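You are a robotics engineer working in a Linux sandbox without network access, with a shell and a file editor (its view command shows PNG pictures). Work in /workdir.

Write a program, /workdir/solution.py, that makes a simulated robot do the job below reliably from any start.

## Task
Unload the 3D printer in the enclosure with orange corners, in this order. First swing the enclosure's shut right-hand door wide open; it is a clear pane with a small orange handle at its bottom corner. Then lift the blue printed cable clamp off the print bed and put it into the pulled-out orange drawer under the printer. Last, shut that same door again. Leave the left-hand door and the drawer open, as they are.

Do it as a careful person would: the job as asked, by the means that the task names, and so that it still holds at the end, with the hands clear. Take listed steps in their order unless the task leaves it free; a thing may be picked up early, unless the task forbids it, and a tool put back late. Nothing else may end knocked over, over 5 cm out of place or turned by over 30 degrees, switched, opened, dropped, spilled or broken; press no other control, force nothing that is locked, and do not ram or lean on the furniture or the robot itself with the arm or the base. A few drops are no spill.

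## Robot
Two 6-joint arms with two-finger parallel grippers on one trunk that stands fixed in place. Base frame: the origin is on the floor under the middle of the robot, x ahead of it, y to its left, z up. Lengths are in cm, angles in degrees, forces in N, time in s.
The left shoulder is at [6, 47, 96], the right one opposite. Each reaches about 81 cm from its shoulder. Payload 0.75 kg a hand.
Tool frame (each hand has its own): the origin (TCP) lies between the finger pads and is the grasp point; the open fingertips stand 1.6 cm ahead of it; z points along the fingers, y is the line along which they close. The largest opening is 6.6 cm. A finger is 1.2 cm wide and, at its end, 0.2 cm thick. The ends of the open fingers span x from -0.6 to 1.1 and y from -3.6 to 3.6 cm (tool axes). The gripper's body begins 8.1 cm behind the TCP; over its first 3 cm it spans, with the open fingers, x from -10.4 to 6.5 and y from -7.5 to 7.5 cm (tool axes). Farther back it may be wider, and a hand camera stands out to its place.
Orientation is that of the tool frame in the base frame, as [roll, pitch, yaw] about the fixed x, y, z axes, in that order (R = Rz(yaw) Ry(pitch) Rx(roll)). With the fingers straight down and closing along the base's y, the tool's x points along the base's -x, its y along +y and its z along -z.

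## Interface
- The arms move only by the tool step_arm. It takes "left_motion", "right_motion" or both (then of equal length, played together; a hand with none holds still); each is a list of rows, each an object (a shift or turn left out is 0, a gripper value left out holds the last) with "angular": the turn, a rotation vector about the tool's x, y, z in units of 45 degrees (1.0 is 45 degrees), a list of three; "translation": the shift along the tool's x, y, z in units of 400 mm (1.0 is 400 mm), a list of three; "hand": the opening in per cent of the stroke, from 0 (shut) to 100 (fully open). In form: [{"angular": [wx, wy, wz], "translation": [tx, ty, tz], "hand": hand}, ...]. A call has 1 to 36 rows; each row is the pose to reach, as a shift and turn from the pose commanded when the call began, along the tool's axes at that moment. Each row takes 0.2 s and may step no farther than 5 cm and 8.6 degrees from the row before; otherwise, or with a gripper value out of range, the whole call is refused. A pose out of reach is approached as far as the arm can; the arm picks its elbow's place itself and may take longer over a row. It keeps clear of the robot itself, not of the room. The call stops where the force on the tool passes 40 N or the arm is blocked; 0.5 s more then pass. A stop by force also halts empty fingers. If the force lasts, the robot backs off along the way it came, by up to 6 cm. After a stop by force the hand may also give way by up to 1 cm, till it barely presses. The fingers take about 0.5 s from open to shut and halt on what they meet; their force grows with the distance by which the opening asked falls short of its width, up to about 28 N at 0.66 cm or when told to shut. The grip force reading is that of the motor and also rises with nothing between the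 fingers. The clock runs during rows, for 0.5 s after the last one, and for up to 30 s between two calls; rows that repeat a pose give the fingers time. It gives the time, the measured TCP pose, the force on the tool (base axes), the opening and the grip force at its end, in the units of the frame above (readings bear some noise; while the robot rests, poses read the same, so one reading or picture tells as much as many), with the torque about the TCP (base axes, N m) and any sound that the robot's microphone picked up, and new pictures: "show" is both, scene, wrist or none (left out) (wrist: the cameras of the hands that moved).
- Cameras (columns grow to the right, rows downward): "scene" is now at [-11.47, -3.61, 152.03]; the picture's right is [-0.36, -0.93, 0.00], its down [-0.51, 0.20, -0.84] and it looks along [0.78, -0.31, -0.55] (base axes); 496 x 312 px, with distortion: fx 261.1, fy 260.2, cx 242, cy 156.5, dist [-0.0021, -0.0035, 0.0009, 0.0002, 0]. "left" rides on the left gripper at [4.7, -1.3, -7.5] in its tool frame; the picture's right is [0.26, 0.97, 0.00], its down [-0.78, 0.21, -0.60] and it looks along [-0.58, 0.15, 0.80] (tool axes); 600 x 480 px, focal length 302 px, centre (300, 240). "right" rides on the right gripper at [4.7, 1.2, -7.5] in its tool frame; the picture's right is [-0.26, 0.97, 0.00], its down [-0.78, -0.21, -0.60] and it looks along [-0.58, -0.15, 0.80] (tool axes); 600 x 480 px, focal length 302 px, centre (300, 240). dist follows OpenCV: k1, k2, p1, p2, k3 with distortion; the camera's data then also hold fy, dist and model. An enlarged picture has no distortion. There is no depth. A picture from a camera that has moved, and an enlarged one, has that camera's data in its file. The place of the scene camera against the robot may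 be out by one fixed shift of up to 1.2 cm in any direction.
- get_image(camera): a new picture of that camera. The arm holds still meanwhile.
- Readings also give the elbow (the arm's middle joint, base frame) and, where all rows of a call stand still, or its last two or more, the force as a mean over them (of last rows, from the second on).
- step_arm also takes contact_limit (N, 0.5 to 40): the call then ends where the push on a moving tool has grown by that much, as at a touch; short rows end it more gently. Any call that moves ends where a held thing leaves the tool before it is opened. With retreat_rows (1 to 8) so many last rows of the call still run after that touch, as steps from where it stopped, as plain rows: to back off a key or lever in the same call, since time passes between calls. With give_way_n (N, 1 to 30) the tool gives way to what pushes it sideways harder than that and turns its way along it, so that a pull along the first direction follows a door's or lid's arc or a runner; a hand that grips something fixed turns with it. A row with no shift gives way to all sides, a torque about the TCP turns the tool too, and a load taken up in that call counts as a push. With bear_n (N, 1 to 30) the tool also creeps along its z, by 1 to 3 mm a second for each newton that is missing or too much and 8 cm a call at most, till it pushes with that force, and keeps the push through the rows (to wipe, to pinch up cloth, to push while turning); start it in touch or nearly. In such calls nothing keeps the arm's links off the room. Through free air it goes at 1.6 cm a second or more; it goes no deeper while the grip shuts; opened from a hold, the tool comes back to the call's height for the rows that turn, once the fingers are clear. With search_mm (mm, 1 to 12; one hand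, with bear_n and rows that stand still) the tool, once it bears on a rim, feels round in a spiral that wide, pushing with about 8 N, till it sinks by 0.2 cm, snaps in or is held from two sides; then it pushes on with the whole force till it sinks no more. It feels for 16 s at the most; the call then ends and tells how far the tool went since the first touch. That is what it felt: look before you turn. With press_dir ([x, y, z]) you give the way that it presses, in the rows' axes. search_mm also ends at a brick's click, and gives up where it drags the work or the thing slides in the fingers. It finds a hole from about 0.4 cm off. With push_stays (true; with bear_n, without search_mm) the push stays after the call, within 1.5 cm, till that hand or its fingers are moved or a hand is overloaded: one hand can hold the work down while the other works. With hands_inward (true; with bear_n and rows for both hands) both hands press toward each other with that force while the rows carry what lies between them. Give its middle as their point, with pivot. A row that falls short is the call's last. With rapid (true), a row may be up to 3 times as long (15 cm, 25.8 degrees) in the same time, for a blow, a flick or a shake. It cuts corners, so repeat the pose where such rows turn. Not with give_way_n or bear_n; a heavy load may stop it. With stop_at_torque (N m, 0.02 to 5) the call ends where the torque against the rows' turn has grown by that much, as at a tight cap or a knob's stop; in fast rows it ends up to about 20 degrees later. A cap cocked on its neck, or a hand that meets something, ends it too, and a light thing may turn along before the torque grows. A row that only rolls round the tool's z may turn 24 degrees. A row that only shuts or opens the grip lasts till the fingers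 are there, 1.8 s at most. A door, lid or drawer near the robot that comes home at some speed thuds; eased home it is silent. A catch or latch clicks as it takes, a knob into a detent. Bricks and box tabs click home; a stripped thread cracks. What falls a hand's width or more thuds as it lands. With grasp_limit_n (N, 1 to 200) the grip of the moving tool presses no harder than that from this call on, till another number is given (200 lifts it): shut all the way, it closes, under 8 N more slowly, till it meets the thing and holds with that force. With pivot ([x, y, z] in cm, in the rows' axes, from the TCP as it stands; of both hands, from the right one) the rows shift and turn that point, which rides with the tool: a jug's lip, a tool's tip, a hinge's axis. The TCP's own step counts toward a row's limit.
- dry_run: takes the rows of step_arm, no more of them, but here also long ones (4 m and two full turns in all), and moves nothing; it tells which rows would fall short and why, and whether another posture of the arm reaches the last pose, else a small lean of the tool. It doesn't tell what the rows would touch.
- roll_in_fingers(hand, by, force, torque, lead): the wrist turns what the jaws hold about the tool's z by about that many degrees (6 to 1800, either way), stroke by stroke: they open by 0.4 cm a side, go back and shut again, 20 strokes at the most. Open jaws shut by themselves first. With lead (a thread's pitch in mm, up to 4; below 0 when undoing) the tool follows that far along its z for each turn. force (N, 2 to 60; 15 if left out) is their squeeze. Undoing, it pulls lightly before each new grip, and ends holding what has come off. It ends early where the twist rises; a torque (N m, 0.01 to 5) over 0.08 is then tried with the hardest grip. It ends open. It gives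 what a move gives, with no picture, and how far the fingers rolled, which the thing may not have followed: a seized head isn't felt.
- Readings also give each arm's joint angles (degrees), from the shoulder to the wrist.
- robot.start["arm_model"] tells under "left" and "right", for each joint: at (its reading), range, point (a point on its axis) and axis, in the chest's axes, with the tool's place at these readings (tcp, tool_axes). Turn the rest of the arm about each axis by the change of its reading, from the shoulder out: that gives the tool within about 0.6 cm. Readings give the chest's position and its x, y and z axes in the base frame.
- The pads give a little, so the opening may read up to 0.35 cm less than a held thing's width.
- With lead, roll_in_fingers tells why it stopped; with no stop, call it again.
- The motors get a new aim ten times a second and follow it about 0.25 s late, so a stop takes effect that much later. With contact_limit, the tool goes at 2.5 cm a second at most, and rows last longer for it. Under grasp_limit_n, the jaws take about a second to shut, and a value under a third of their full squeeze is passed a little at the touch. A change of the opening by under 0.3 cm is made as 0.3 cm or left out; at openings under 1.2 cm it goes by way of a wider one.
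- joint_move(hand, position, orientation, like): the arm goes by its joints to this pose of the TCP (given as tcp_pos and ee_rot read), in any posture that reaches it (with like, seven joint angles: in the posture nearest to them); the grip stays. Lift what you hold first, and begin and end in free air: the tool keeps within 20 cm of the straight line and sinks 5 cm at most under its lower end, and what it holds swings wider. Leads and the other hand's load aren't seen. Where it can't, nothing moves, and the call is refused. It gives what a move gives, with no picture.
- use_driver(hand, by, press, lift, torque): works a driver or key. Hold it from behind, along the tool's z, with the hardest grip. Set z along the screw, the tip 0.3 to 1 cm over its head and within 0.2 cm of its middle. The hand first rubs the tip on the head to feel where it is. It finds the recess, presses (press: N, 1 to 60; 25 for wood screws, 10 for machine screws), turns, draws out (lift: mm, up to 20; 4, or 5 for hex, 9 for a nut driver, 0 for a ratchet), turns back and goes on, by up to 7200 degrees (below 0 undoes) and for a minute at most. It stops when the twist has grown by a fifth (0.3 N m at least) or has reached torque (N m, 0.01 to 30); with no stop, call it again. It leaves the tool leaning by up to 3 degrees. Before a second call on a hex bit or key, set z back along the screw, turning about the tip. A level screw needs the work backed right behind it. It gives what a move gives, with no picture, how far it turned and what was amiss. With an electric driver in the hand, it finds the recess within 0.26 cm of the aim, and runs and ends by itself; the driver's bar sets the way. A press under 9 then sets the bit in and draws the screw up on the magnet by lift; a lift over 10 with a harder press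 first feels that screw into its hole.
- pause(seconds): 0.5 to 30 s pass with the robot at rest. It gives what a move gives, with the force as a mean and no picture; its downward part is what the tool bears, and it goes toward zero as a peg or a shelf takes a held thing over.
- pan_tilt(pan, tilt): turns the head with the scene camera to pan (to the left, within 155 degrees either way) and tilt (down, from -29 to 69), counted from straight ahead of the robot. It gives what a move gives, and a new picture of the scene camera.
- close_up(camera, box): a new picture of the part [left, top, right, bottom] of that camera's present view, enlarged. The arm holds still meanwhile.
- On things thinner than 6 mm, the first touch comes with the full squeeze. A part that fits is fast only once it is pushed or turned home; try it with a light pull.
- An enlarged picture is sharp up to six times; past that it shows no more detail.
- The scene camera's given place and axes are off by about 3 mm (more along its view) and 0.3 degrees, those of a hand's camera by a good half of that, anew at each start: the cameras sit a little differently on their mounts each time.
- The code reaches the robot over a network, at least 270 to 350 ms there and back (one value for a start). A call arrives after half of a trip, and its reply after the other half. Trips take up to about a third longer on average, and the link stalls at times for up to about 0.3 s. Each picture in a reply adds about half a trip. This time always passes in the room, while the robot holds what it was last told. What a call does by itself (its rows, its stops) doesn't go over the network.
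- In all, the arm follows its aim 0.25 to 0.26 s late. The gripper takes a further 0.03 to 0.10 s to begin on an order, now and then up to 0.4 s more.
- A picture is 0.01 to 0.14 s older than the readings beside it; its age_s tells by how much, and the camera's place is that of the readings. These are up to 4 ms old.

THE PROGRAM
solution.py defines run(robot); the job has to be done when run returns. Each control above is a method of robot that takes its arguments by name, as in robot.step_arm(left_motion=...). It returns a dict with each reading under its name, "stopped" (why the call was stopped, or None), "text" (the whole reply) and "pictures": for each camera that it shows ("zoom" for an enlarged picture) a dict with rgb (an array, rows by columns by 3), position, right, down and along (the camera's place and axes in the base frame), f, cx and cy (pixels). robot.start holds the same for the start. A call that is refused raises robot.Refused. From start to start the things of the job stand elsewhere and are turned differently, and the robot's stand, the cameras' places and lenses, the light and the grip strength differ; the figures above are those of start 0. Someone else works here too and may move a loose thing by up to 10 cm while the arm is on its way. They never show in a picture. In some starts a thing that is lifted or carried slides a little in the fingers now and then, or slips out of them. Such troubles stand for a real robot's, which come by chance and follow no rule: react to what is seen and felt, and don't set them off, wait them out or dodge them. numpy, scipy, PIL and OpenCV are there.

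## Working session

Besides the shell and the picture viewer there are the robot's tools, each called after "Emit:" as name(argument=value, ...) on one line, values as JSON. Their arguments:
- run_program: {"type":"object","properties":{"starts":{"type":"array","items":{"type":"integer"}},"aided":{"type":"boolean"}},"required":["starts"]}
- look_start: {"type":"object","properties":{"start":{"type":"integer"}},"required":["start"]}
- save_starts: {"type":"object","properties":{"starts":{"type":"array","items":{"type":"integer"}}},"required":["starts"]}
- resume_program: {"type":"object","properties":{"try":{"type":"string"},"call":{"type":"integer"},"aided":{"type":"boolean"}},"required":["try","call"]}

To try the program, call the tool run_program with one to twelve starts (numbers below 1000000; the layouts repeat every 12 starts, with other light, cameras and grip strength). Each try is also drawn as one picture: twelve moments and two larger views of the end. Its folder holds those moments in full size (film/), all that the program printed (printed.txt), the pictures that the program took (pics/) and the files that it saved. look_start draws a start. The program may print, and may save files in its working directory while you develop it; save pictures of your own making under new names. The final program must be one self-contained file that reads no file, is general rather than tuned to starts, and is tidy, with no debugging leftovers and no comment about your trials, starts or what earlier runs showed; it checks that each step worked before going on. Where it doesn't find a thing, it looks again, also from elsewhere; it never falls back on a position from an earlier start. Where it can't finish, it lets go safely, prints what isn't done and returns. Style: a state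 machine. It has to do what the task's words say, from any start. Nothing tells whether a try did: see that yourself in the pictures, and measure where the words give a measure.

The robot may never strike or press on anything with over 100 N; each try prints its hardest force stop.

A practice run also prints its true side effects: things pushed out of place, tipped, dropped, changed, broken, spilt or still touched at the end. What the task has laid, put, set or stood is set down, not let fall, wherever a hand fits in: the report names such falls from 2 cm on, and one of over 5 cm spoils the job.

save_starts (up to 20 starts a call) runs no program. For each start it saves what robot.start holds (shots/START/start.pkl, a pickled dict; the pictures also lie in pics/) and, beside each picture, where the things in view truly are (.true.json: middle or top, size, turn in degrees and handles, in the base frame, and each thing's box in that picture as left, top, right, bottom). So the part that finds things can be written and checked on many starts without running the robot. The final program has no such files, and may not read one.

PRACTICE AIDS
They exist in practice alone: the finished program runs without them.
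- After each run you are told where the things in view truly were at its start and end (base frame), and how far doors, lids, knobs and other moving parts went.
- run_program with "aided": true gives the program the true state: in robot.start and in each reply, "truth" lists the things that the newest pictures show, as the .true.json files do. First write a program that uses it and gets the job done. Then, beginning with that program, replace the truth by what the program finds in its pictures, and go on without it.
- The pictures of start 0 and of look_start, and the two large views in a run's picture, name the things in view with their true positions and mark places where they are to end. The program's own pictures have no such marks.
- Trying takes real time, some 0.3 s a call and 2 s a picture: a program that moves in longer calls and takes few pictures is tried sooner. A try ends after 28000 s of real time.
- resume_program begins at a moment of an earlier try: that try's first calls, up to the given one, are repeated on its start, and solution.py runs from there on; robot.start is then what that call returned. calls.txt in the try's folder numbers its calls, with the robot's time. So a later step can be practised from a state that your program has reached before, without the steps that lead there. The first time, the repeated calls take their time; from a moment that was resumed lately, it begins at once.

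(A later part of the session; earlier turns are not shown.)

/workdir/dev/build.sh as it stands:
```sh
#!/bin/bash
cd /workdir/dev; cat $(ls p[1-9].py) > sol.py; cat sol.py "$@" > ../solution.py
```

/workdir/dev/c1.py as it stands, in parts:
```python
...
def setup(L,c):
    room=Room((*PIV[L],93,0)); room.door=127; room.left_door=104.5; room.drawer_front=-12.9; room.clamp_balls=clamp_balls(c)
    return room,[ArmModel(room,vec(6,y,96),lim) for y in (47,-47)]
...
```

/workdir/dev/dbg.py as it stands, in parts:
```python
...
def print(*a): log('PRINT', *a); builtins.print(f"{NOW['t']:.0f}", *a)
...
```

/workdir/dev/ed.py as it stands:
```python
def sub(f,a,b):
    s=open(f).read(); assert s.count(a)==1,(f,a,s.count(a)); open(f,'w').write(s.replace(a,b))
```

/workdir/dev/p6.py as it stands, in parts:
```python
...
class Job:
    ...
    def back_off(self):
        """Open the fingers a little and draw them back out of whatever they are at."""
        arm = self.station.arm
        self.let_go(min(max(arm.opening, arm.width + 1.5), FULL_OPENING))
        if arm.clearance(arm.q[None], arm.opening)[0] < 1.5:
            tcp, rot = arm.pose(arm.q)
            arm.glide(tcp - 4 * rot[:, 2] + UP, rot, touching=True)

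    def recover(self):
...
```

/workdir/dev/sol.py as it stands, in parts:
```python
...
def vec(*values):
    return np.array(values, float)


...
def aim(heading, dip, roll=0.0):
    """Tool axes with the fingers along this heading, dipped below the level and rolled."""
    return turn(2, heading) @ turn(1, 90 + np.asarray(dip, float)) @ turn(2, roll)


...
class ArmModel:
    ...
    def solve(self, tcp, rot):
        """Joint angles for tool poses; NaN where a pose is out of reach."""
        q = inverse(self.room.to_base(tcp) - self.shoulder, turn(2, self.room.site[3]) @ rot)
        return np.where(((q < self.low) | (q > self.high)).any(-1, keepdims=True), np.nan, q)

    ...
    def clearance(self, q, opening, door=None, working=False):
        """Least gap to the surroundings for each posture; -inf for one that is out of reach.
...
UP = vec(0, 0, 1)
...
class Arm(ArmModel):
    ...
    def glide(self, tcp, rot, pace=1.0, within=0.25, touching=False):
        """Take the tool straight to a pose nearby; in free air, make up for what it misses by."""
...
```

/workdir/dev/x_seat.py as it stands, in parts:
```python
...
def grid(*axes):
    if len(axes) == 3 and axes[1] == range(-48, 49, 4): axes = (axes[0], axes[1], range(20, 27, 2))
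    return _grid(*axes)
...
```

```bash
cd /workdir/dev; sed -i 's/len(axes) == 3 and axes\[1\] ==/len(axes) == 3 and isinstance(axes[1], range) and axes[1] ==/' x_seat.py; ./build.sh dbg.py x_seat.py x_resume.py
```

```text
(no output)
```

Emit:
resume_program(try="056_start329", call=118, aided=true)

```text
start 329: the program ran to its end; ended at 838 s after 241 calls; force stops 0; side effects: none; picture: runs/058_start329/film.png
truly, at the start (base frame, cm): orange enclosure right door middle [49.4, -8.9, 114.6], turned to 0.0 degrees (shut 0.0, open 130.0); blue cable clamp middle [55.9, 6.4, 100.5], turned -127.0 degrees; orange tool drawer middle [45.3, -7.4, 84.0], slid to 13.0 (shut 0.0, open 16.0); orange enclosure left door middle [39.1, 27.4, 114.6], turned to 105.0 degrees (shut 0.0, open 130.0); orange enclosure power button middle [49.0, 27.7, 97.9], slid to -0.0 (shut 0.0, open 0.3); black enclosure left door middle [44.3, -51.1, 123.0], turned to 99.0 degrees (shut 0.0, open 130.0); hex key middle [41.0, -7.2, 83.3], turned -86.0 degrees; stubby screwdriver middle [47.5, -7.2, 84.7], turned -95.0 degrees; black enclosure power button middle [53.6, -50.0, 102.6], slid to -0.0 (shut 0.0, open 0.3); pink nozzle label middle [56.4, -47.4, 136.6], turned -90.0 degrees; orange enclosure printer dial middle [52.7, 8.4, 96.9], turned to -50.0 degrees (shut -50.0, open 50.0)
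truly, at the end (base frame, cm): orange enclosure right door middle [41.0, -26.2, 114.6], turned to 127.8 degrees (shut 0.0, open 130.0); blue cable clamp middle [57.1, 5.0, 100.5], turned -104.0 degrees; orange tool drawer middle [45.3, -7.4, 84.0], slid to 13.0 (shut 0.0, open 16.0); black enclosure left door middle [44.3, -51.1, 123.0], turned to 99.0 degrees (shut 0.0, open 130.0); orange enclosure left door middle [39.1, 27.4, 114.6], turned to 105.4 degrees (shut 0.0, open 130.0); black enclosure power button middle [53.6, -50.0, 102.6], slid to -0.0 (shut 0.0, open 0.3); orange enclosure power button middle [49.0, 27.7, 97.9], slid to -0.0 (shut 0.0, open 0.3); black enclosure printer dial middle [56.8, -69.8, 101.4], turned to -50.0 degrees (shut -50.0, open 50.0)
truly, parts that move: orange enclosure right door turns from 0 (shut) to 130 (open) degrees: 0 at the start, 0 to 127.8 on the way, 127.8 at the end; orange tool drawer slides from 0 (shut) to 160 (open) mm: 130 at the start, 130 to 130 on the way, 130 at the end; orange enclosure left door turns from 0 (shut) to 130 (open) degrees: 105 at the start, 105 to 105.4 on the way, 105.4 at the end; orange enclosure power button slides from 0 (shut) to 3 (open) mm: -0 at the start, -0 to -0 on the way, -0 at the end; black enclosure left door turns from 0 (shut) to 130 (open) degrees: 99 at the start, 99 to 99 on the way, 99 at the end; black enclosure power button slides from 0 (shut) to 3 (open) mm: -0 at the start, -0 to -0 on the way, -0 at the end; orange enclosure printer dial turns from -50 (shut) to 50 (open) degrees: -50 at the start, -50 to -50 on the way, -50 at the end; black enclosure printer dial turns from -50 (shut) to 50 (open) degrees: -50 at the start, -50 to -50 on the way, -50 at the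 end
761 Setback in LIFT_CLAMP: the left arm stopped in row 7 (left hand): the held thing left the tool; the commanded pose is now the measured one
837 Not done: stowing the clamp, shutting the door
```

```bash
cd /workdir; grep -E 'EXP|PRINT' runs/058_start329/log.txt | cut -c1-170
```

```text
  324 EXP offset 0
  355 EXP seated dip 26.0 skew 0.0 in tool [-0.11 -0.    2.76] tilt 0 w 2.39 z 8.62
  357 EXP lifted dip 26.0 skew 0.0 in tool [-0.15  0.05  2.74] tilt 1 w 2.39 z 12.59
  363 EXP moved  dip 26.0 skew 0.0 in tool [-0.17  0.05  2.76] tilt 1 w 2.39 z 12.37
  381 EXP offset 0.6
  404 EXP seated dip 26.0 skew 0.0 in tool [-0.32 -0.01  3.05] tilt 0 w 2.39 z 8.56
  408 EXP lifted dip 26.0 skew 0.0 in tool [ 1.61 -0.    3.43] tilt 32 w 2.39 z 12.88
  414 EXP moved  dip 26.0 skew 0.0 in tool [1.22 0.06 3.51] tilt 23 w 2.39 z 12.25
  434 EXP offset 0
  458 EXP seated dip 26.0 skew 0.0 in tool [-0.92 -0.    3.42] tilt 0 w 2.39 z 8.19
  461 EXP lifted dip 26.0 skew 0.0 in tool [-0.96  0.05  3.36] tilt 0 w 2.39 z 12.55
  467 EXP moved  dip 26.0 skew 0.0 in tool [-0.98  0.1   3.39] tilt 0 w 2.39 z 12.54
  486 EXP offset 0.6
  507 EXP seated dip 24.0 skew 0.0 in tool [-0.04  0.02  2.3 ] tilt 0 w 2.37 z 8.42
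  509 EXP lifted dip 24.0 skew 0.0 in tool [-0.03 -0.01  2.27] tilt 1 w 2.37 z 12.23
  515 EXP moved  dip 24.0 skew 0.0 in tool [-0.08  0.02  2.28] tilt 1 w 2.37 z 12.58
  535 EXP offset -0.4
  558 EXP seated dip 26.0 skew 0.0 in tool [-0.88  0.04  3.47] tilt 0 w 2.39 z 8.25
  561 EXP lifted dip 26.0 skew 0.0 in tool [-0.84  0.04  3.45] tilt 0 w 2.39 z 12.5
  567 EXP moved  dip 26.0 skew 0.0 in tool [-0.94  0.06  3.49] tilt 0 w 2.39 z 12.61
  586 EXP offset 1.0
  607 EXP seated dip 24.0 skew 0.0 in tool [-0.39 -0.04  2.58] tilt 0 w 2.39 z 8.21
  610 EXP lifted dip 24.0 skew 0.0 in tool [-0.4  -0.06  2.54] tilt 1 w 2.39 z 12.79
  616 EXP moved  dip 24.0 skew 0.0 in tool [-0.39  0.02  2.53] tilt 0 w 2.39 z 12.5
  635 EXP offset 0
  654 EXP seated dip 26.0 skew 0.0 in tool [-0.52  0.04  3.35] tilt 0 w 2.39 z 8.52
  656 EXP lifted dip 26.0 skew 0.0 in tool [-0.61  0.06  3.26] tilt 0 w 2.39 z 12.52
  662 EXP moved  dip 26.0 skew 0.0 in tool [-0.59  0.02  3.37] tilt 1 w 2.39 z 11.98
  681 EXP offset 0.6
  704 EXP seated dip 26.0 skew 0.0 in tool [-0.28 -0.09  2.11] tilt 0 w 2.29 z 8.19
  707 EXP lifted dip 26.0 skew 0.0 in tool [-0.27 -0.08  2.16] tilt 0 w 2.29 z 12.33
  713 EXP moved  dip 26.0 skew 0.0 in tool [-0.3  -0.03  2.07] tilt 0 w 2.29 z 12.15
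  734 EXP offset -0.4
  758 EXP seated dip 24.0 skew 0.0 in tool [-0.8  -0.04  3.3 ] tilt 0 w 2.39 z 8.14
  761 PRINT Setback in LIFT_CLAMP: the left arm stopped in row 7 (left hand): the held thing left the tool; the commanded pose is now the measured one
  775 EXP offset 1.0
  802 EXP seated dip 26.0 skew 4.0 in tool [0.1  0.01 2.17] tilt 1 w 2.29 z 8.54
  804 EXP lifted dip 26.0 skew 4.0 in tool [ 0.86 -0.    2.27] tilt 20 w 2.31 z 12.57
  811 EXP moved  dip 26.0 skew 4.0 in tool [ 0.85 -0.03  2.34] tilt 20 w 2.31 z 12.1
  837 PRINT Not done: stowing the clamp, shutting the door
```

```bash
cd /workdir/dev; cat > e70.py <<'E'
from ed import sub
sub('p6.py','''            arm.glide(tcp - 4 * rot[:, 2] + UP, rot, touching=True)
''','''            goals = tcp - np.outer((4, 2.5, 1), rot[:, 2]) + UP
            gaps = arm.clearance(arm.solve(goals, rot), arm.opening)
            arm.glide(goals[np.minimum(gaps, 1.5).argmax()], rot, touching=True)
''')
E
python e70.py; ./build.sh dbg.py; python - <<'E'
from c1 import *
room,arms=setup(5,vec(11.9,23.9,6.5,165)); arm=arms[0]
for tcp,rot in ((vec(8.8,24.67,11.34),aim(-17,24)),(vec(10.5,24.1,8.2),aim(-17,24))):
    goals = tcp - np.outer((4, 2.5, 1), rot[:, 2]) + UP
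    print(arm.clearance(arm.solve(tcp,rot)[None],3.9), arm.clearance(arm.solve(goals, rot), 3.9))
E
```

```text
[0.7] [1.9 1.4 1.2]
[0.1] [1.4 0.9 0.4]
```

Emit:
run_program(starts=[330,331,332,333,334,335,336,337,338,339,340,341])

```text
start 330: the program ran to its end; ended at 242 s after 85 calls; force stops 0; side effects: none; picture: runs/059_start330/film.png
truly, at the start (base frame, cm): orange enclosure right door middle [49.4, -3.9, 114.6], turned to 0.0 degrees (shut 0.0, open 130.0); blue cable clamp middle [60.0, 3.2, 100.5], turned -66.0 degrees; orange tool drawer middle [45.3, -2.4, 84.0], slid to 13.0 (shut 0.0, open 16.0); orange enclosure left door middle [39.1, 32.4, 114.6], turned to 105.0 degrees (shut 0.0, open 130.0); orange enclosure power button middle [49.0, 32.7, 97.9], slid to -0.0 (shut 0.0, open 0.3); hex key middle [41.0, -2.2, 83.3], turned -86.0 degrees; black enclosure left door middle [44.3, -46.1, 123.0], turned to 99.0 degrees (shut 0.0, open 130.0); stubby screwdriver middle [47.5, -2.2, 84.7], turned -95.0 degrees; orange enclosure printer dial middle [52.7, 13.4, 96.9], turned to -50.0 degrees (shut -50.0, open 50.0)
truly, at the end (base frame, cm): orange enclosure right door middle [49.4, -3.9, 114.6], turned to 0.0 degrees (shut 0.0, open 130.0); blue cable clamp middle [43.2, 0.6, 84.0], turned -26.0 degrees; orange tool drawer middle [45.3, -2.4, 84.0], slid to 13.0 (shut 0.0, open 16.0); orange enclosure left door middle [39.1, 32.4, 114.6], turned to 105.0 degrees (shut 0.0, open 130.0); black enclosure left door middle [44.3, -46.1, 123.0], turned to 99.0 degrees (shut 0.0, open 130.0); black enclosure power button middle [53.6, -45.0, 102.6], slid to -0.0 (shut 0.0, open 0.3); orange enclosure power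 button middle [49.0, 32.7, 97.9], slid to -0.0 (shut 0.0, open 0.3); black enclosure printer dial middle [56.8, -64.8, 101.4], turned to -50.0 degrees (shut -50.0, open 50.0); pink nozzle label middle [56.4, -42.4, 136.6], turned -90.0 degrees
truly, parts that move: orange enclosure right door turns from 0 (shut) to 130 (open) degrees: 0 at the start, 0 to 126.8 on the way, 0 at the end; orange tool drawer slides from 0 (shut) to 160 (open) mm: 130 at the start, 130 to 130 on the way, 130 at the end; orange enclosure left door turns from 0 (shut) to 130 (open) degrees: 105 at the start, 105 to 105 on the way, 105 at the end; orange enclosure power button slides from 0 (shut) to 3 (open) mm: -0 at the start, -0 to -0 on the way, -0 at the end; black enclosure left door turns from 0 (shut) to 130 (open) degrees: 99 at the start, 99 to 99 on the way, 99 at the end; orange enclosure printer dial turns from -50 (shut) to 50 (open) degrees: -50 at the start, -50 to -50 on the way, -50 at the end; black enclosure power button slides from 0 (shut) to 3 (open) mm: -0 at the start, -0 to -0 on the way, -0 at the end; black enclosure printer dial turns from -50 (shut) to 50 (open) degrees: -50 at the start, -50 to -50 on the way, -50 at the end
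241 Done: the clamp is in the drawer and the door is shut.

start 331: the program ran to its end; ended at 463 s after 139 calls; force stops 0; side effects: none; picture: runs/059_start331/film.png
truly, at the start (base frame, cm): orange enclosure right door middle [49.4, 1.1, 114.6], turned to 0.0 degrees (shut 0.0, open 130.0); blue cable clamp middle [60.2, 11.7, 100.5], turned 26.0 degrees; orange tool drawer middle [45.3, 2.6, 84.0], slid to 13.0 (shut 0.0, open 16.0); orange enclosure left door middle [39.1, 37.4, 114.6], turned to 105.0 degrees (shut 0.0, open 130.0); orange enclosure printer stop key middle [52.1, 6.2, 95.8], slid to -0.0 (shut 0.0, open 0.2); orange enclosure printer start key middle [53.6, 6.2, 97.4], slid to -0.0 (shut 0.0, open 0.2); orange enclosure printer dial middle [52.7, 18.4, 96.9], turned to -50.0 degrees (shut -50.0, open 50.0); hex key middle [41.0, 2.8, 83.3], turned -86.0 degrees; black enclosure left door middle [44.3, -41.1, 123.0], turned to 99.0 degrees (shut 0.0, open 130.0); stubby screwdriver middle [47.5, 2.8, 84.7], turned -95.0 degrees; orange enclosure power button middle [49.0, 37.7, 97.9], slid to -0.0 (shut 0.0, open 0.3); textured steel sheet middle [65.2, 9.9, 99.5], turned -90.0 degrees; orange enclosure print bed middle [66.0, 9.9, 98.9], slid to -15.0 (shut -15.0, open 5.0); pink nozzle label middle [56.4, -37.4, 136.6], turned -90.0 degrees
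truly, at the end (base frame, cm): orange enclosure right door middle [49.4, 1.1, 114.6], turned to -0.0 degrees (shut 0.0, open 130.0); blue cable clamp middle [42.9, 2.6, 84.0], turned 17.0 degrees; orange tool drawer middle [45.0, 2.6, 84.0], slid to 13.28 (shut 0.0, open 16.0); orange enclosure left door middle [39.1, 37.4, 114.6], turned to 105.0 degrees (shut 0.0, open 130.0); black enclosure left door middle [44.3, -41.1, 123.0], turned to 99.0 degrees (shut 0.0, open 130.0); orange enclosure power button middle [49.0, 37.7, 97.9], slid to -0.0 (shut 0.0, open 0.3); black enclosure power button middle [53.6, -40.0, 102.6], slid to -0.0 (shut 0.0, open 0.3); black enclosure printer dial middle [56.8, -59.8, 101.4], turned to -50.0 degrees (shut -50.0, open 50.0); pink nozzle label middle [56.4, -37.4, 136.6], turned -90.0 degrees
truly, parts that move: orange enclosure right door turns from 0 (shut) to 130 (open) degrees: 0 at the start, 0 to 125.7 on the way, -0 at the end; orange tool drawer slides from 0 (shut) to 160 (open) mm: 130 at the start, 130 to 132.8 on the way, 132.8 at the end; orange enclosure left door turns from 0 (shut) to 130 (open) degrees: 105 at the start, 105 to 105 on the way, 105 at the end; orange enclosure printer stop key slides from 0 (shut) to 2 (open) mm: -0 at the start, -0 to -0 on the way, -0 at the end; orange enclosure printer start key slides from 0 (shut) to 2 (open) mm: -0 at the start, -0 to -0 on the way, -0 at the end; orange enclosure printer dial turns from -50 (shut) to 50 (open) degrees: -50 at the start, -50 to -50 on the way, -50 at the end; black enclosure left door turns from 0 (shut) to 130 (open) degrees: 99 at the start, 99 to 99 on the way, 99 at the end; orange enclosure power button slides from 0 (shut) to 3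 (open) mm: -0 at the start, -0 to -0 on the way, -0 at the end
222 Setback in PICK_CLAMP: the fingers have missed the clamp
463 Done: the clamp is in the drawer and the door is shut.

start 332: the program ran to its end; ended at 280 s after 96 calls; force stops 0; side effects: none; picture: runs/059_start332/film.png
truly, at the start (base frame, cm): orange enclosure right door middle [44.4, -13.9, 114.6], turned to 0.0 degrees (shut 0.0, open 130.0); blue cable clamp middle [58.7, -0.5, 100.5], turned 58.0 degrees; orange tool drawer middle [40.3, -12.4, 84.0], slid to 13.0 (shut 0.0, open 16.0); orange enclosure left door middle [34.1, 22.4, 114.6], turned to 105.0 degrees (shut 0.0, open 130.0); black enclosure left door middle [39.3, -56.1, 123.0], turned to 99.0 degrees (shut 0.0, open 130.0); orange enclosure power button middle [44.0, 22.7, 97.9], slid to -0.0 (shut 0.0, open 0.3); hex key middle [36.0, -12.2, 83.3], turned -86.0 degrees; stubby screwdriver middle [42.5, -12.2, 84.7], turned -95.0 degrees; orange enclosure printer dial middle [47.7, 3.4, 96.9], turned to -50.0 degrees (shut -50.0, open 50.0); pink nozzle label middle [51.4, -52.4, 136.6], turned -90.0 degrees; black enclosure power button middle [48.6, -55.0, 102.6], slid to -0.0 (shut 0.0, open 0.3); textured steel sheet middle [60.2, -5.1, 99.5], turned -90.0 degrees; orange enclosure print bed middle [61.0, -5.1, 98.9], slid to -15.0 (shut -15.0, open 5.0); filament feed tube middle [70.3, -20.2, 129.8]
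truly, at the end (base frame, cm): orange enclosure right door middle [44.4, -13.9, 114.6], turned to -0.0 degrees (shut 0.0, open 130.0); blue cable clamp middle [37.9, -11.6, 84.0], turned 14.0 degrees; orange tool drawer middle [40.2, -12.4, 84.0], slid to 13.09 (shut 0.0, open 16.0); black enclosure left door middle [39.3, -56.1, 123.0], turned to 99.0 degrees (shut 0.0, open 130.0); orange enclosure left door middle [34.1, 22.4, 114.6], turned to 105.0 degrees (shut 0.0, open 130.0); black enclosure power button middle [48.6, -55.0, 102.6], slid to -0.0 (shut 0.0, open 0.3); orange enclosure power button middle [44.0, 22.7, 97.9], slid to -0.0 (shut 0.0, open 0.3); pink nozzle label middle [51.4, -52.4, 136.6], turned -90.0 degrees; print spatula middle [52.3, -51.1, 85.2], turned -90.0 degrees
truly, parts that move: orange enclosure right door turns from 0 (shut) to 130 (open) degrees: 0 at the start, 0 to 130 on the way, -0 at the end; orange tool drawer slides from 0 (shut) to 160 (open) mm: 130 at the start, 130 to 130.9 on the way, 130.9 at the end; orange enclosure left door turns from 0 (shut) to 130 (open) degrees: 105 at the start, 105 to 105 on the way, 105 at the end; black enclosure left door turns from 0 (shut) to 130 (open) degrees: 99 at the start, 99 to 99 on the way, 99 at the end; orange enclosure power button slides from 0 (shut) to 3 (open) mm: -0 at the start, -0 to -0 on the way, -0 at the end; orange enclosure printer dial turns from -50 (shut) to 50 (open) degrees: -50 at the start, -50 to -50 on the way, -50 at the end; black enclosure power button slides from 0 (shut) to 3 (open) mm: -0 at the start, -0 to -0 on the way, -0 at the end; orange enclosure print bed slides from -150 (shut) to 50 (open) mm: -150 at the start, -150 to -150 on the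 way, -150 at the end
279 Done: the clamp is in the drawer and the door is shut.

start 333: the program ran to its end; ended at 232 s after 86 calls; force stops 0; side effects: none; picture: runs/059_start333/film.png
truly, at the start (base frame, cm): orange enclosure right door middle [44.4, 16.1, 114.6], turned to 0.0 degrees (shut 0.0, open 130.0); blue cable clamp middle [58.8, 21.7, 100.5], turned -77.0 degrees; orange tool drawer middle [40.3, 17.6, 84.0], slid to 13.0 (shut 0.0, open 16.0); orange enclosure left door middle [34.1, 52.4, 114.6], turned to 105.0 degrees (shut 0.0, open 130.0); black enclosure left door middle [39.3, -26.1, 123.0], turned to 99.0 degrees (shut 0.0, open 130.0); black enclosure right door middle [49.0, -62.0, 123.0], turned to 0.0 degrees (shut 0.0, open 130.0); black enclosure printer dial middle [51.9, -44.8, 101.4], turned to -50.0 degrees (shut -50.0, open 50.0); black enclosure printer stop key middle [51.3, -57.0, 100.3], slid to -0.0 (shut 0.0, open 0.2); black enclosure printer start key middle [52.8, -57.0, 101.9], slid to -0.0 (shut 0.0, open 0.2); orange enclosure printer dial middle [47.7, 33.4, 96.9], turned to -50.0 degrees (shut -50.0, open 50.0); black enclosure power button middle [48.6, -25.0, 102.6], slid to -0.0 (shut 0.0, open 0.3); orange enclosure printer start key middle [48.6, 21.2, 97.4], slid to -0.0 (shut 0.0, open 0.2); orange enclosure printer stop key middle [47.1, 21.2, 95.8], slid to -0.0 (shut 0.0, open 0.2); orange enclosure power button middle [44.0, 52.7, 97.9], slid to -0.0 (shut 0.0, open 0.3); pink nozzle label middle [51.4, -22.4, 136.6], turned -90.0 degrees; textured steel sheet middle [60.2, 24.9, 99.5], turned -90.0 degrees
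truly, at the end (base frame, cm): orange enclosure right door middle [44.4, 16.1, 114.6], turned to 0.0 degrees (shut 0.0, open 130.0); blue cable clamp middle [38.4, 21.0, 84.0], turned -27.0 degrees; orange tool drawer middle [40.3, 17.6, 84.0], slid to 13.02 (shut 0.0, open 16.0); orange enclosure left door middle [34.1, 52.4, 114.6], turned to 105.0 degrees (shut 0.0, open 130.0); orange enclosure power button middle [44.0, 52.7, 97.9], slid to -0.0 (shut 0.0, open 0.3); black enclosure left door middle [39.3, -26.1, 123.0], turned to 99.0 degrees (shut 0.0, open 130.0); orange enclosure printer dial middle [47.7, 33.4, 96.9], turned to -50.0 degrees (shut -50.0, open 50.0); black enclosure printer dial middle [51.9, -44.8, 101.4], turned to -50.0 degrees (shut -50.0, open 50.0); black enclosure right door middle [49.0, -62.0, 123.0], turned to 0.0 degrees (shut 0.0, open 130.0); black enclosure printer stop key middle [51.3, -57.0, 100.3], slid to -0.0 (shut 0.0, open 0.2); black enclosure printer start key middle [52.8, -57.0, 101.9], slid to -0.0 (shut 0.0, open 0.2); black enclosure power button middle [48.6, -25.0, 102.6], slid to -0.0 (shut 0.0, open 0.3); hex key middle [36.0, 17.8, 83.3], turned -86.0 degrees; stubby screwdriver middle [42.5, 17.8, 84.7], turned -95.0 degrees; orange nozzle drawer middle [53.3, 35.5, 84.0], slid to 0.0 (shut 0.0, open 16.0)
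truly, parts that move: orange enclosure right door turns from 0 (shut) to 130 (open) degrees: 0 at the start, 0 to 128.7 on the way, 0 at the end; orange tool drawer slides from 0 (shut) to 160 (open) mm: 130 at the start, 130 to 130.2 on the way, 130.2 at the end; orange enclosure left door turns from 0 (shut) to 130 (open) degrees: 105 at the start, 105 to 105 on the way, 105 at the end; black enclosure left door turns from 0 (shut) to 130 (open) degrees: 99 at the start, 99 to 99 on the way, 99 at the end; black enclosure right door turns from 0 (shut) to 130 (open) degrees: 0 at the start, 0 to 0 on the way, 0 at the end; black enclosure printer dial turns from -50 (shut) to 50 (open) degrees: -50 at the start, -50 to -50 on the way, -50 at the end; black enclosure printer stop key slides from 0 (shut) to 2 (open) mm: -0 at the start, -0 to -0 on the way, -0 at the end; black enclosure printer start key slides from 0 (shut) to 2 (open) mm: -0 at the start, -0 to -0 on the way, -0 at the end
231 Done: the clamp is in the drawer and the door is shut.

start 334: the program ran to its end; ended at 239 s after 86 calls; force stops 0; side effects: none; picture: runs/059_start334/film.png
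truly, at the start (base frame, cm): orange enclosure right door middle [44.4, 16.1, 114.6], turned to 0.0 degrees (shut 0.0, open 130.0); blue cable clamp middle [55.4, 23.9, 100.5], turned 64.0 degrees; orange tool drawer middle [40.3, 17.6, 84.0], slid to 13.0 (shut 0.0, open 16.0); black enclosure left door middle [39.3, -26.1, 123.0], turned to 99.0 degrees (shut 0.0, open 130.0); orange enclosure left door middle [34.1, 52.4, 114.6], turned to 105.0 degrees (shut 0.0, open 130.0); black enclosure right door middle [49.0, -62.0, 123.0], turned to 0.0 degrees (shut 0.0, open 130.0); black enclosure printer dial middle [51.9, -44.8, 101.4], turned to -50.0 degrees (shut -50.0, open 50.0); black enclosure printer stop key middle [51.3, -57.0, 100.3], slid to -0.0 (shut 0.0, open 0.2); black enclosure printer start key middle [52.8, -57.0, 101.9], slid to -0.0 (shut 0.0, open 0.2); orange enclosure printer dial middle [47.7, 33.4, 96.9], turned to -50.0 degrees (shut -50.0, open 50.0); orange enclosure printer start key middle [48.6, 21.2, 97.4], slid to -0.0 (shut 0.0, open 0.2); orange enclosure printer stop key middle [47.1, 21.2, 95.8], slid to -0.0 (shut 0.0, open 0.2); black enclosure power button middle [48.6, -25.0, 102.6], slid to -0.0 (shut 0.0, open 0.3); orange enclosure power button middle [44.0, 52.7, 97.9], slid to -0.0 (shut 0.0, open 0.3); textured steel sheet middle [60.2, 24.9, 99.5], turned -90.0 degrees; orange enclosure print bed middle [61.0, 24.9, 98.9], slid to -15.0 (shut -15.0, open 5.0)
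truly, at the end (base frame, cm): orange enclosure right door middle [44.4, 16.1, 114.6], turned to 0.0 degrees (shut 0.0, open 130.0); blue cable clamp middle [38.1, 17.2, 84.0], turned 26.0 degrees; orange tool drawer middle [40.3, 17.6, 84.0], slid to 13.0 (shut 0.0, open 16.0); orange enclosure left door middle [34.1, 52.4, 114.6], turned to 105.0 degrees (shut 0.0, open 130.0); orange enclosure power button middle [44.0, 52.7, 97.9], slid to -0.0 (shut 0.0, open 0.3); black enclosure left door middle [39.3, -26.1, 123.0], turned to 99.0 degrees (shut 0.0, open 130.0); black enclosure printer dial middle [51.9, -44.8, 101.4], turned to -50.0 degrees (shut -50.0, open 50.0); black enclosure right door middle [49.0, -62.0, 123.0], turned to 0.0 degrees (shut 0.0, open 130.0); orange enclosure printer dial middle [47.7, 33.4, 96.9], turned to -50.0 degrees (shut -50.0, open 50.0); black enclosure printer stop key middle [51.3, -57.0, 100.3], slid to -0.0 (shut 0.0, open 0.2); black enclosure printer start key middle [52.8, -57.0, 101.9], slid to -0.0 (shut 0.0, open 0.2); black enclosure power button middle [48.6, -25.0, 102.6], slid to -0.0 (shut 0.0, open 0.3); hex key middle [36.0, 17.8, 83.3], turned -86.0 degrees
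truly, parts that move: orange enclosure right door turns from 0 (shut) to 130 (open) degrees: 0 at the start, 0 to 130 on the way, 0 at the end; orange tool drawer slides from 0 (shut) to 160 (open) mm: 130 at the start, 130 to 130 on the way, 130 at the end; black enclosure left door turns from 0 (shut) to 130 (open) degrees: 99 at the start, 99 to 99 on the way, 99 at the end; orange enclosure left door turns from 0 (shut) to 130 (open) degrees: 105 at the start, 105 to 105 on the way, 105 at the end; black enclosure right door turns from 0 (shut) to 130 (open) degrees: 0 at the start, 0 to 0 on the way, 0 at the end; black enclosure printer dial turns from -50 (shut) to 50 (open) degrees: -50 at the start, -50 to -50 on the way, -50 at the end; black enclosure printer stop key slides from 0 (shut) to 2 (open) mm: -0 at the start, -0 to -0 on the way, -0 at the end; black enclosure printer start key slides from 0 (shut) to 2 (open) mm: -0 at the start, -0 to -0 on the way, -0 at the end
238 Done: the clamp is in the drawer and the door is shut.

start 335: the program ran to its end; ended at 250 s after 85 calls; force stops 0; side effects: none; picture: runs/059_start335/film.png
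truly, at the start (base frame, cm): orange enclosure right door middle [44.4, -13.9, 114.6], turned to 0.0 degrees (shut 0.0, open 130.0); blue cable clamp middle [58.7, -2.8, 100.5], turned -90.0 degrees; orange tool drawer middle [40.3, -12.4, 84.0], slid to 13.0 (shut 0.0, open 16.0); orange enclosure left door middle [34.1, 22.4, 114.6], turned to 105.0 degrees (shut 0.0, open 130.0); orange enclosure power button middle [44.0, 22.7, 97.9], slid to -0.0 (shut 0.0, open 0.3); black enclosure left door middle [39.3, -56.1, 123.0], turned to 99.0 degrees (shut 0.0, open 130.0); hex key middle [36.0, -12.2, 83.3], turned -86.0 degrees; stubby screwdriver middle [42.5, -12.2, 84.7], turned -95.0 degrees; orange enclosure printer dial middle [47.7, 3.4, 96.9], turned to -50.0 degrees (shut -50.0, open 50.0); black enclosure power button middle [48.6, -55.0, 102.6], slid to -0.0 (shut 0.0, open 0.3); pink nozzle label middle [51.4, -52.4, 136.6], turned -90.0 degrees; textured steel sheet middle [60.2, -5.1, 99.5], turned -90.0 degrees; orange enclosure print bed middle [61.0, -5.1, 98.9], slid to -15.0 (shut -15.0, open 5.0); filament feed tube middle [70.3, -20.2, 129.8]
truly, at the end (base frame, cm): orange enclosure right door middle [44.4, -13.9, 114.6], turned to -0.0 degrees (shut 0.0, open 130.0); blue cable clamp middle [37.8, -12.4, 84.0], turned -164.0 degrees; orange tool drawer middle [40.0, -12.4, 84.0], slid to 13.35 (shut 0.0, open 16.0); black enclosure left door middle [39.3, -56.1, 123.0], turned to 99.0 degrees (shut 0.0, open 130.0); orange enclosure left door middle [34.1, 22.4, 114.6], turned to 105.0 degrees (shut 0.0, open 130.0); black enclosure power button middle [48.6, -55.0, 102.6], slid to -0.0 (shut 0.0, open 0.3); orange enclosure power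 button middle [44.0, 22.7, 97.9], slid to -0.0 (shut 0.0, open 0.3); black enclosure printer dial middle [51.8, -74.8, 101.4], turned to -50.0 degrees (shut -50.0, open 50.0); print spatula middle [52.3, -51.1, 85.2], turned -90.0 degrees
truly, parts that move: orange enclosure right door turns from 0 (shut) to 130 (open) degrees: 0 at the start, 0 to 130 on the way, -0 at the end; orange tool drawer slides from 0 (shut) to 160 (open) mm: 130 at the start, 130 to 133.5 on the way, 133.5 at the end; orange enclosure left door turns from 0 (shut) to 130 (open) degrees: 105 at the start, 105 to 105 on the way, 105 at the end; orange enclosure power button slides from 0 (shut) to 3 (open) mm: -0 at the start, -0 to -0 on the way, -0 at the end; black enclosure left door turns from 0 (shut) to 130 (open) degrees: 99 at the start, 99 to 99 on the way, 99 at the end; orange enclosure printer dial turns from -50 (shut) to 50 (open) degrees: -50 at the start, -50 to -50 on the way, -50 at the end; black enclosure power button slides from 0 (shut) to 3 (open) mm: -0 at the start, -0 to -0 on the way, -0 at the end; orange enclosure print bed slides from -150 (shut) to 50 (open) mm: -150 at the start, -150 to -150 on the way, -150 at the end
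249 Done: the clamp is in the drawer and the door is shut.

start 336: the program ran to its end; ended at 232 s after 84 calls; force stops 0; side effects: none; picture: runs/059_start336/film.png
truly, at the start (base frame, cm): orange enclosure right door middle [54.4, -8.9, 114.6], turned to 0.0 degrees (shut 0.0, open 130.0); blue cable clamp middle [63.0, 4.1, 100.5], turned -105.0 degrees; orange tool drawer middle [50.3, -7.4, 84.0], slid to 13.0 (shut 0.0, open 16.0); orange enclosure left door middle [44.1, 27.4, 114.6], turned to 105.0 degrees (shut 0.0, open 130.0); orange enclosure power button middle [54.0, 27.7, 97.9], slid to -0.0 (shut 0.0, open 0.3); black enclosure left door middle [49.3, -51.1, 123.0], turned to 99.0 degrees (shut 0.0, open 130.0); hex key middle [46.0, -7.2, 83.3], turned -86.0 degrees; stubby screwdriver middle [52.5, -7.2, 84.7], turned -95.0 degrees; black enclosure power button middle [58.6, -50.0, 102.6], slid to -0.0 (shut 0.0, open 0.3)
truly, at the end (base frame, cm): orange enclosure right door middle [54.4, -8.9, 114.6], turned to 0.0 degrees (shut 0.0, open 130.0); blue cable clamp middle [48.0, -7.5, 84.0], turned -162.0 degrees; orange tool drawer middle [50.1, -7.4, 84.0], slid to 13.24 (shut 0.0, open 16.0); black enclosure left door middle [49.3, -51.1, 123.0], turned to 99.0 degrees (shut 0.0, open 130.0); orange enclosure left door middle [44.1, 27.4, 114.6], turned to 105.0 degrees (shut 0.0, open 130.0); black enclosure power button middle [58.6, -50.0, 102.6], slid to -0.0 (shut 0.0, open 0.3); orange enclosure power button middle [54.0, 27.7, 97.9], slid to -0.0 (shut 0.0, open 0.3)
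truly, parts that move: orange enclosure right door turns from 0 (shut) to 130 (open) degrees: 0 at the start, 0 to 130 on the way, 0 at the end; orange tool drawer slides from 0 (shut) to 160 (open) mm: 130 at the start, 130 to 132.4 on the way, 132.4 at the end; orange enclosure left door turns from 0 (shut) to 130 (open) degrees: 105 at the start, 105 to 105 on the way, 105 at the end; orange enclosure power button slides from 0 (shut) to 3 (open) mm: -0 at the start, -0 to -0 on the way, -0 at the end; black enclosure left door turns from 0 (shut) to 130 (open) degrees: 99 at the start, 99 to 99 on the way, 99 at the end; black enclosure power button slides from 0 (shut) to 3 (open) mm: -0 at the start, -0 to -0 on the way, -0 at the end; orange enclosure printer stop key slides from 0 (shut) to 2 (open) mm: -0 at the start, -0 to -0 on the way, -0 at the end; orange enclosure printer start key slides from 0 (shut) to 2 (open) mm: -0 at the start, -0 to -0 on the way, -0 at the end
231 Done: the clamp is in the drawer and the door is shut.

start 337: the program ran to its end; ended at 232 s after 85 calls; force stops 0; side effects: none; picture: runs/059_start337/film.png
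truly, at the start (base frame, cm): orange enclosure right door middle [49.4, 21.1, 114.6], turned to 0.0 degrees (shut 0.0, open 130.0); blue cable clamp middle [63.2, 23.1, 100.5], turned -140.0 degrees; orange tool drawer middle [45.3, 22.6, 84.0], slid to 13.0 (shut 0.0, open 16.0); orange enclosure left door middle [39.1, 57.4, 114.6], turned to 105.0 degrees (shut 0.0, open 130.0); black enclosure right door middle [54.0, -57.0, 123.0], turned to 0.0 degrees (shut 0.0, open 130.0); orange enclosure printer dial middle [52.7, 38.4, 96.9], turned to -50.0 degrees (shut -50.0, open 50.0); orange enclosure power button middle [49.0, 57.7, 97.9], slid to -0.0 (shut 0.0, open 0.3); black enclosure left door middle [44.3, -21.1, 123.0], turned to 99.0 degrees (shut 0.0, open 130.0); black enclosure printer stop key middle [56.3, -52.0, 100.3], slid to -0.0 (shut 0.0, open 0.2); black enclosure printer dial middle [56.9, -39.8, 101.4], turned to -50.0 degrees (shut -50.0, open 50.0); black enclosure printer start key middle [57.8, -52.0, 101.9], slid to -0.0 (shut 0.0, open 0.2); textured steel sheet middle [65.2, 29.9, 99.5], turned -90.0 degrees; black enclosure power button middle [53.6, -20.0, 102.6], slid to -0.0 (shut 0.0, open 0.3); orange enclosure print bed middle [66.0, 29.9, 98.9], slid to -15.0 (shut -15.0, open 5.0); stubby screwdriver middle [47.5, 22.8, 84.7], turned -95.0 degrees; hex key middle [41.0, 22.8, 83.3], turned -86.0 degrees
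truly, at the end (base frame, cm): orange enclosure right door middle [49.4, 21.1, 114.6], turned to -0.0 degrees (shut 0.0, open 130.0); blue cable clamp middle [43.2, 23.4, 84.0], turned -160.0 degrees; orange tool drawer middle [45.2, 22.6, 84.0], slid to 13.17 (shut 0.0, open 16.0); orange enclosure left door middle [39.1, 57.4, 114.6], turned to 105.0 degrees (shut 0.0, open 130.0); orange enclosure power button middle [49.0, 57.7, 97.9], slid to -0.0 (shut 0.0, open 0.3); black enclosure left door middle [44.3, -21.1, 123.0], turned to 99.0 degrees (shut 0.0, open 130.0); black enclosure right door middle [54.0, -57.0, 123.0], turned to 0.0 degrees (shut 0.0, open 130.0); orange enclosure printer dial middle [52.7, 38.4, 96.9], turned to -50.0 degrees (shut -50.0, open 50.0); black enclosure printer stop key middle [56.3, -52.0, 100.3], slid to -0.0 (shut 0.0, open 0.2); black enclosure printer dial middle [56.9, -39.8, 101.4], turned to -50.0 degrees (shut -50.0, open 50.0); black enclosure printer start key middle [57.8, -52.0, 101.9], slid to -0.0 (shut 0.0, open 0.2); hex key middle [41.0, 22.8, 83.3], turned -86.0 degrees; black enclosure power button middle [53.6, -20.0, 102.6], slid to -0.0 (shut 0.0, open 0.3)
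truly, parts that move: orange enclosure right door turns from 0 (shut) to 130 (open) degrees: 0 at the start, 0 to 126.4 on the way, -0 at the end; orange tool drawer slides from 0 (shut) to 160 (open) mm: 130 at the start, 130 to 131.7 on the way, 131.7 at the end; orange enclosure left door turns from 0 (shut) to 130 (open) degrees: 105 at the start, 105 to 105 on the way, 105 at the end; black enclosure right door turns from 0 (shut) to 130 (open) degrees: 0 at the start, 0 to 0 on the way, 0 at the end; orange enclosure printer dial turns from -50 (shut) to 50 (open) degrees: -50 at the start, -50 to -50 on the way, -50 at the end; orange enclosure power button slides from 0 (shut) to 3 (open) mm: -0 at the start, -0 to -0 on the way, -0 at the end; black enclosure left door turns from 0 (shut) to 130 (open) degrees: 99 at the start, 99 to 99 on the way, 99 at the end; black enclosure printer stop key slides from 0 (shut) to 2 (open) mm: -0 at the start, -0 to -0 on the way, -0 at the end
231 Done: the clamp is in the drawer and the door is shut.

start 338: the program ran to its end; ended at 321 s after 116 calls; force stops 0; side effects: none; picture: runs/059_start338/film.png
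truly, at the start (base frame, cm): orange enclosure right door middle [49.4, -8.9, 114.6], turned to 0.0 degrees (shut 0.0, open 130.0); blue cable clamp middle [58.0, 8.4, 100.5], turned -108.0 degrees; orange tool drawer middle [45.3, -7.4, 84.0], slid to 13.0 (shut 0.0, open 16.0); orange enclosure left door middle [39.1, 27.4, 114.6], turned to 105.0 degrees (shut 0.0, open 130.0); orange enclosure power button middle [49.0, 27.7, 97.9], slid to -0.0 (shut 0.0, open 0.3); black enclosure left door middle [44.3, -51.1, 123.0], turned to 99.0 degrees (shut 0.0, open 130.0); hex key middle [41.0, -7.2, 83.3], turned -86.0 degrees; stubby screwdriver middle [47.5, -7.2, 84.7], turned -95.0 degrees; black enclosure power button middle [53.6, -50.0, 102.6], slid to -0.0 (shut 0.0, open 0.3); orange enclosure printer dial middle [52.7, 8.4, 96.9], turned to -50.0 degrees (shut -50.0, open 50.0); pink nozzle label middle [56.4, -47.4, 136.6], turned -90.0 degrees
truly, at the end (base frame, cm): orange enclosure right door middle [49.4, -8.9, 114.6], turned to 0.0 degrees (shut 0.0, open 130.0); blue cable clamp middle [43.3, -7.5, 84.0], turned -154.0 degrees; orange tool drawer middle [45.3, -7.4, 84.0], slid to 13.0 (shut 0.0, open 16.0); black enclosure left door middle [44.3, -51.1, 123.0], turned to 99.0 degrees (shut 0.0, open 130.0); orange enclosure left door middle [39.1, 27.4, 114.6], turned to 105.0 degrees (shut 0.0, open 130.0); black enclosure power button middle [53.6, -50.0, 102.6], slid to -0.0 (shut 0.0, open 0.3); orange enclosure power button middle [49.0, 27.7, 97.9], slid to -0.0 (shut 0.0, open 0.3); pink nozzle label middle [56.4, -47.4, 136.6], turned -90.0 degrees; black enclosure printer dial middle [56.9, -69.8, 101.4], turned to -50.0 degrees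 (shut -50.0, open 50.0)
truly, parts that move: orange enclosure right door turns from 0 (shut) to 130 (open) degrees: 0 at the start, 0 to 127.4 on the way, 0 at the end; orange tool drawer slides from 0 (shut) to 160 (open) mm: 130 at the start, 130 to 130 on the way, 130 at the end; orange enclosure left door turns from 0 (shut) to 130 (open) degrees: 105 at the start, 105 to 105 on the way, 105 at the end; orange enclosure power button slides from 0 (shut) to 3 (open) mm: -0 at the start, -0 to -0 on the way, -0 at the end; black enclosure left door turns from 0 (shut) to 130 (open) degrees: 99 at the start, 99 to 99 on the way, 99 at the end; black enclosure power button slides from 0 (shut) to 3 (open) mm: -0 at the start, -0 to -0 on the way, -0 at the end; orange enclosure printer dial turns from -50 (shut) to 50 (open) degrees: -50 at the start, -50 to -50 on the way, -50 at the end; black enclosure printer dial turns from -50 (shut) to 50 (open) degrees: -50 at the start, -50 to -50 on the way, -50 at the end
175 Setback in LIFT_CLAMP: the left arm stopped in row 5 (left hand): the held thing left the tool; the commanded pose is now the measured one
320 Done: the clamp is in the drawer and the door is shut.

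start 339: the program ran to its end; ended at 242 s after 84 calls; force stops 0; side effects: none; picture: runs/059_start339/film.png
truly, at the start (base frame, cm): orange enclosure right door middle [49.4, -8.9, 114.6], turned to 0.0 degrees (shut 0.0, open 130.0); blue cable clamp middle [58.9, -4.6, 100.5], turned -43.0 degrees; orange tool drawer middle [45.3, -7.4, 84.0], slid to 13.0 (shut 0.0, open 16.0); orange enclosure left door middle [39.1, 27.4, 114.6], turned to 105.0 degrees (shut 0.0, open 130.0); orange enclosure power button middle [49.0, 27.7, 97.9], slid to -0.0 (shut 0.0, open 0.3); hex key middle [41.0, -7.2, 83.3], turned -86.0 degrees; black enclosure left door middle [44.3, -51.1, 123.0], turned to 99.0 degrees (shut 0.0, open 130.0); stubby screwdriver middle [47.5, -7.2, 84.7], turned -95.0 degrees; orange enclosure printer dial middle [52.7, 8.4, 96.9], turned to -50.0 degrees (shut -50.0, open 50.0); black enclosure power button middle [53.6, -50.0, 102.6], slid to -0.0 (shut 0.0, open 0.3); textured steel sheet middle [65.2, -0.1, 99.5], turned -90.0 degrees; pink nozzle label middle [56.4, -47.4, 136.6], turned -90.0 degrees; orange enclosure print bed middle [66.0, -0.1, 98.9], slid to -15.0 (shut -15.0, open 5.0)
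truly, at the end (base frame, cm): orange enclosure right door middle [49.4, -8.9, 114.6], turned to -0.0 degrees (shut 0.0, open 130.0); blue cable clamp middle [43.2, -3.8, 84.0], turned -23.0 degrees; orange tool drawer middle [45.3, -7.4, 84.0], slid to 13.0 (shut 0.0, open 16.0); orange enclosure left door middle [39.1, 27.4, 114.6], turned to 105.0 degrees (shut 0.0, open 130.0); black enclosure left door middle [44.3, -51.1, 123.0], turned to 99.0 degrees (shut 0.0, open 130.0); black enclosure power button middle [53.6, -50.0, 102.6], slid to -0.0 (shut 0.0, open 0.3); orange enclosure power button middle [49.0, 27.7, 97.9], slid to -0.0 (shut 0.0, open 0.3); black enclosure printer dial middle [56.8, -69.8, 101.4], turned to -50.0 degrees (shut -50.0, open 50.0)
truly, parts that move: orange enclosure right door turns from 0 (shut) to 130 (open) degrees: 0 at the start, 0 to 126.3 on the way, -0 at the end; orange tool drawer slides from 0 (shut) to 160 (open) mm: 130 at the start, 130 to 130 on the way, 130 at the end; orange enclosure left door turns from 0 (shut) to 130 (open) degrees: 105 at the start, 105 to 105 on the way, 105 at the end; orange enclosure power button slides from 0 (shut) to 3 (open) mm: -0 at the start, -0 to -0 on the way, -0 at the end; black enclosure left door turns from 0 (shut) to 130 (open) degrees: 99 at the start, 99 to 99 on the way, 99 at the end; orange enclosure printer dial turns from -50 (shut) to 50 (open) degrees: -50 at the start, -50 to -50 on the way, -50 at the end; black enclosure power button slides from 0 (shut) to 3 (open) mm: -0 at the start, -0 to -0 on the way, -0 at the end; orange enclosure print bed slides from -150 (shut) to 50 (open) mm: -150 at the start, -150 to -149.8 on the way, -149.8 at the end
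241 Done: the clamp is in the drawer and the door is shut.

start 340: the program ran to its end; ended at 272 s after 100 calls; force stops 0; side effects: none; picture: runs/059_start340/film.png
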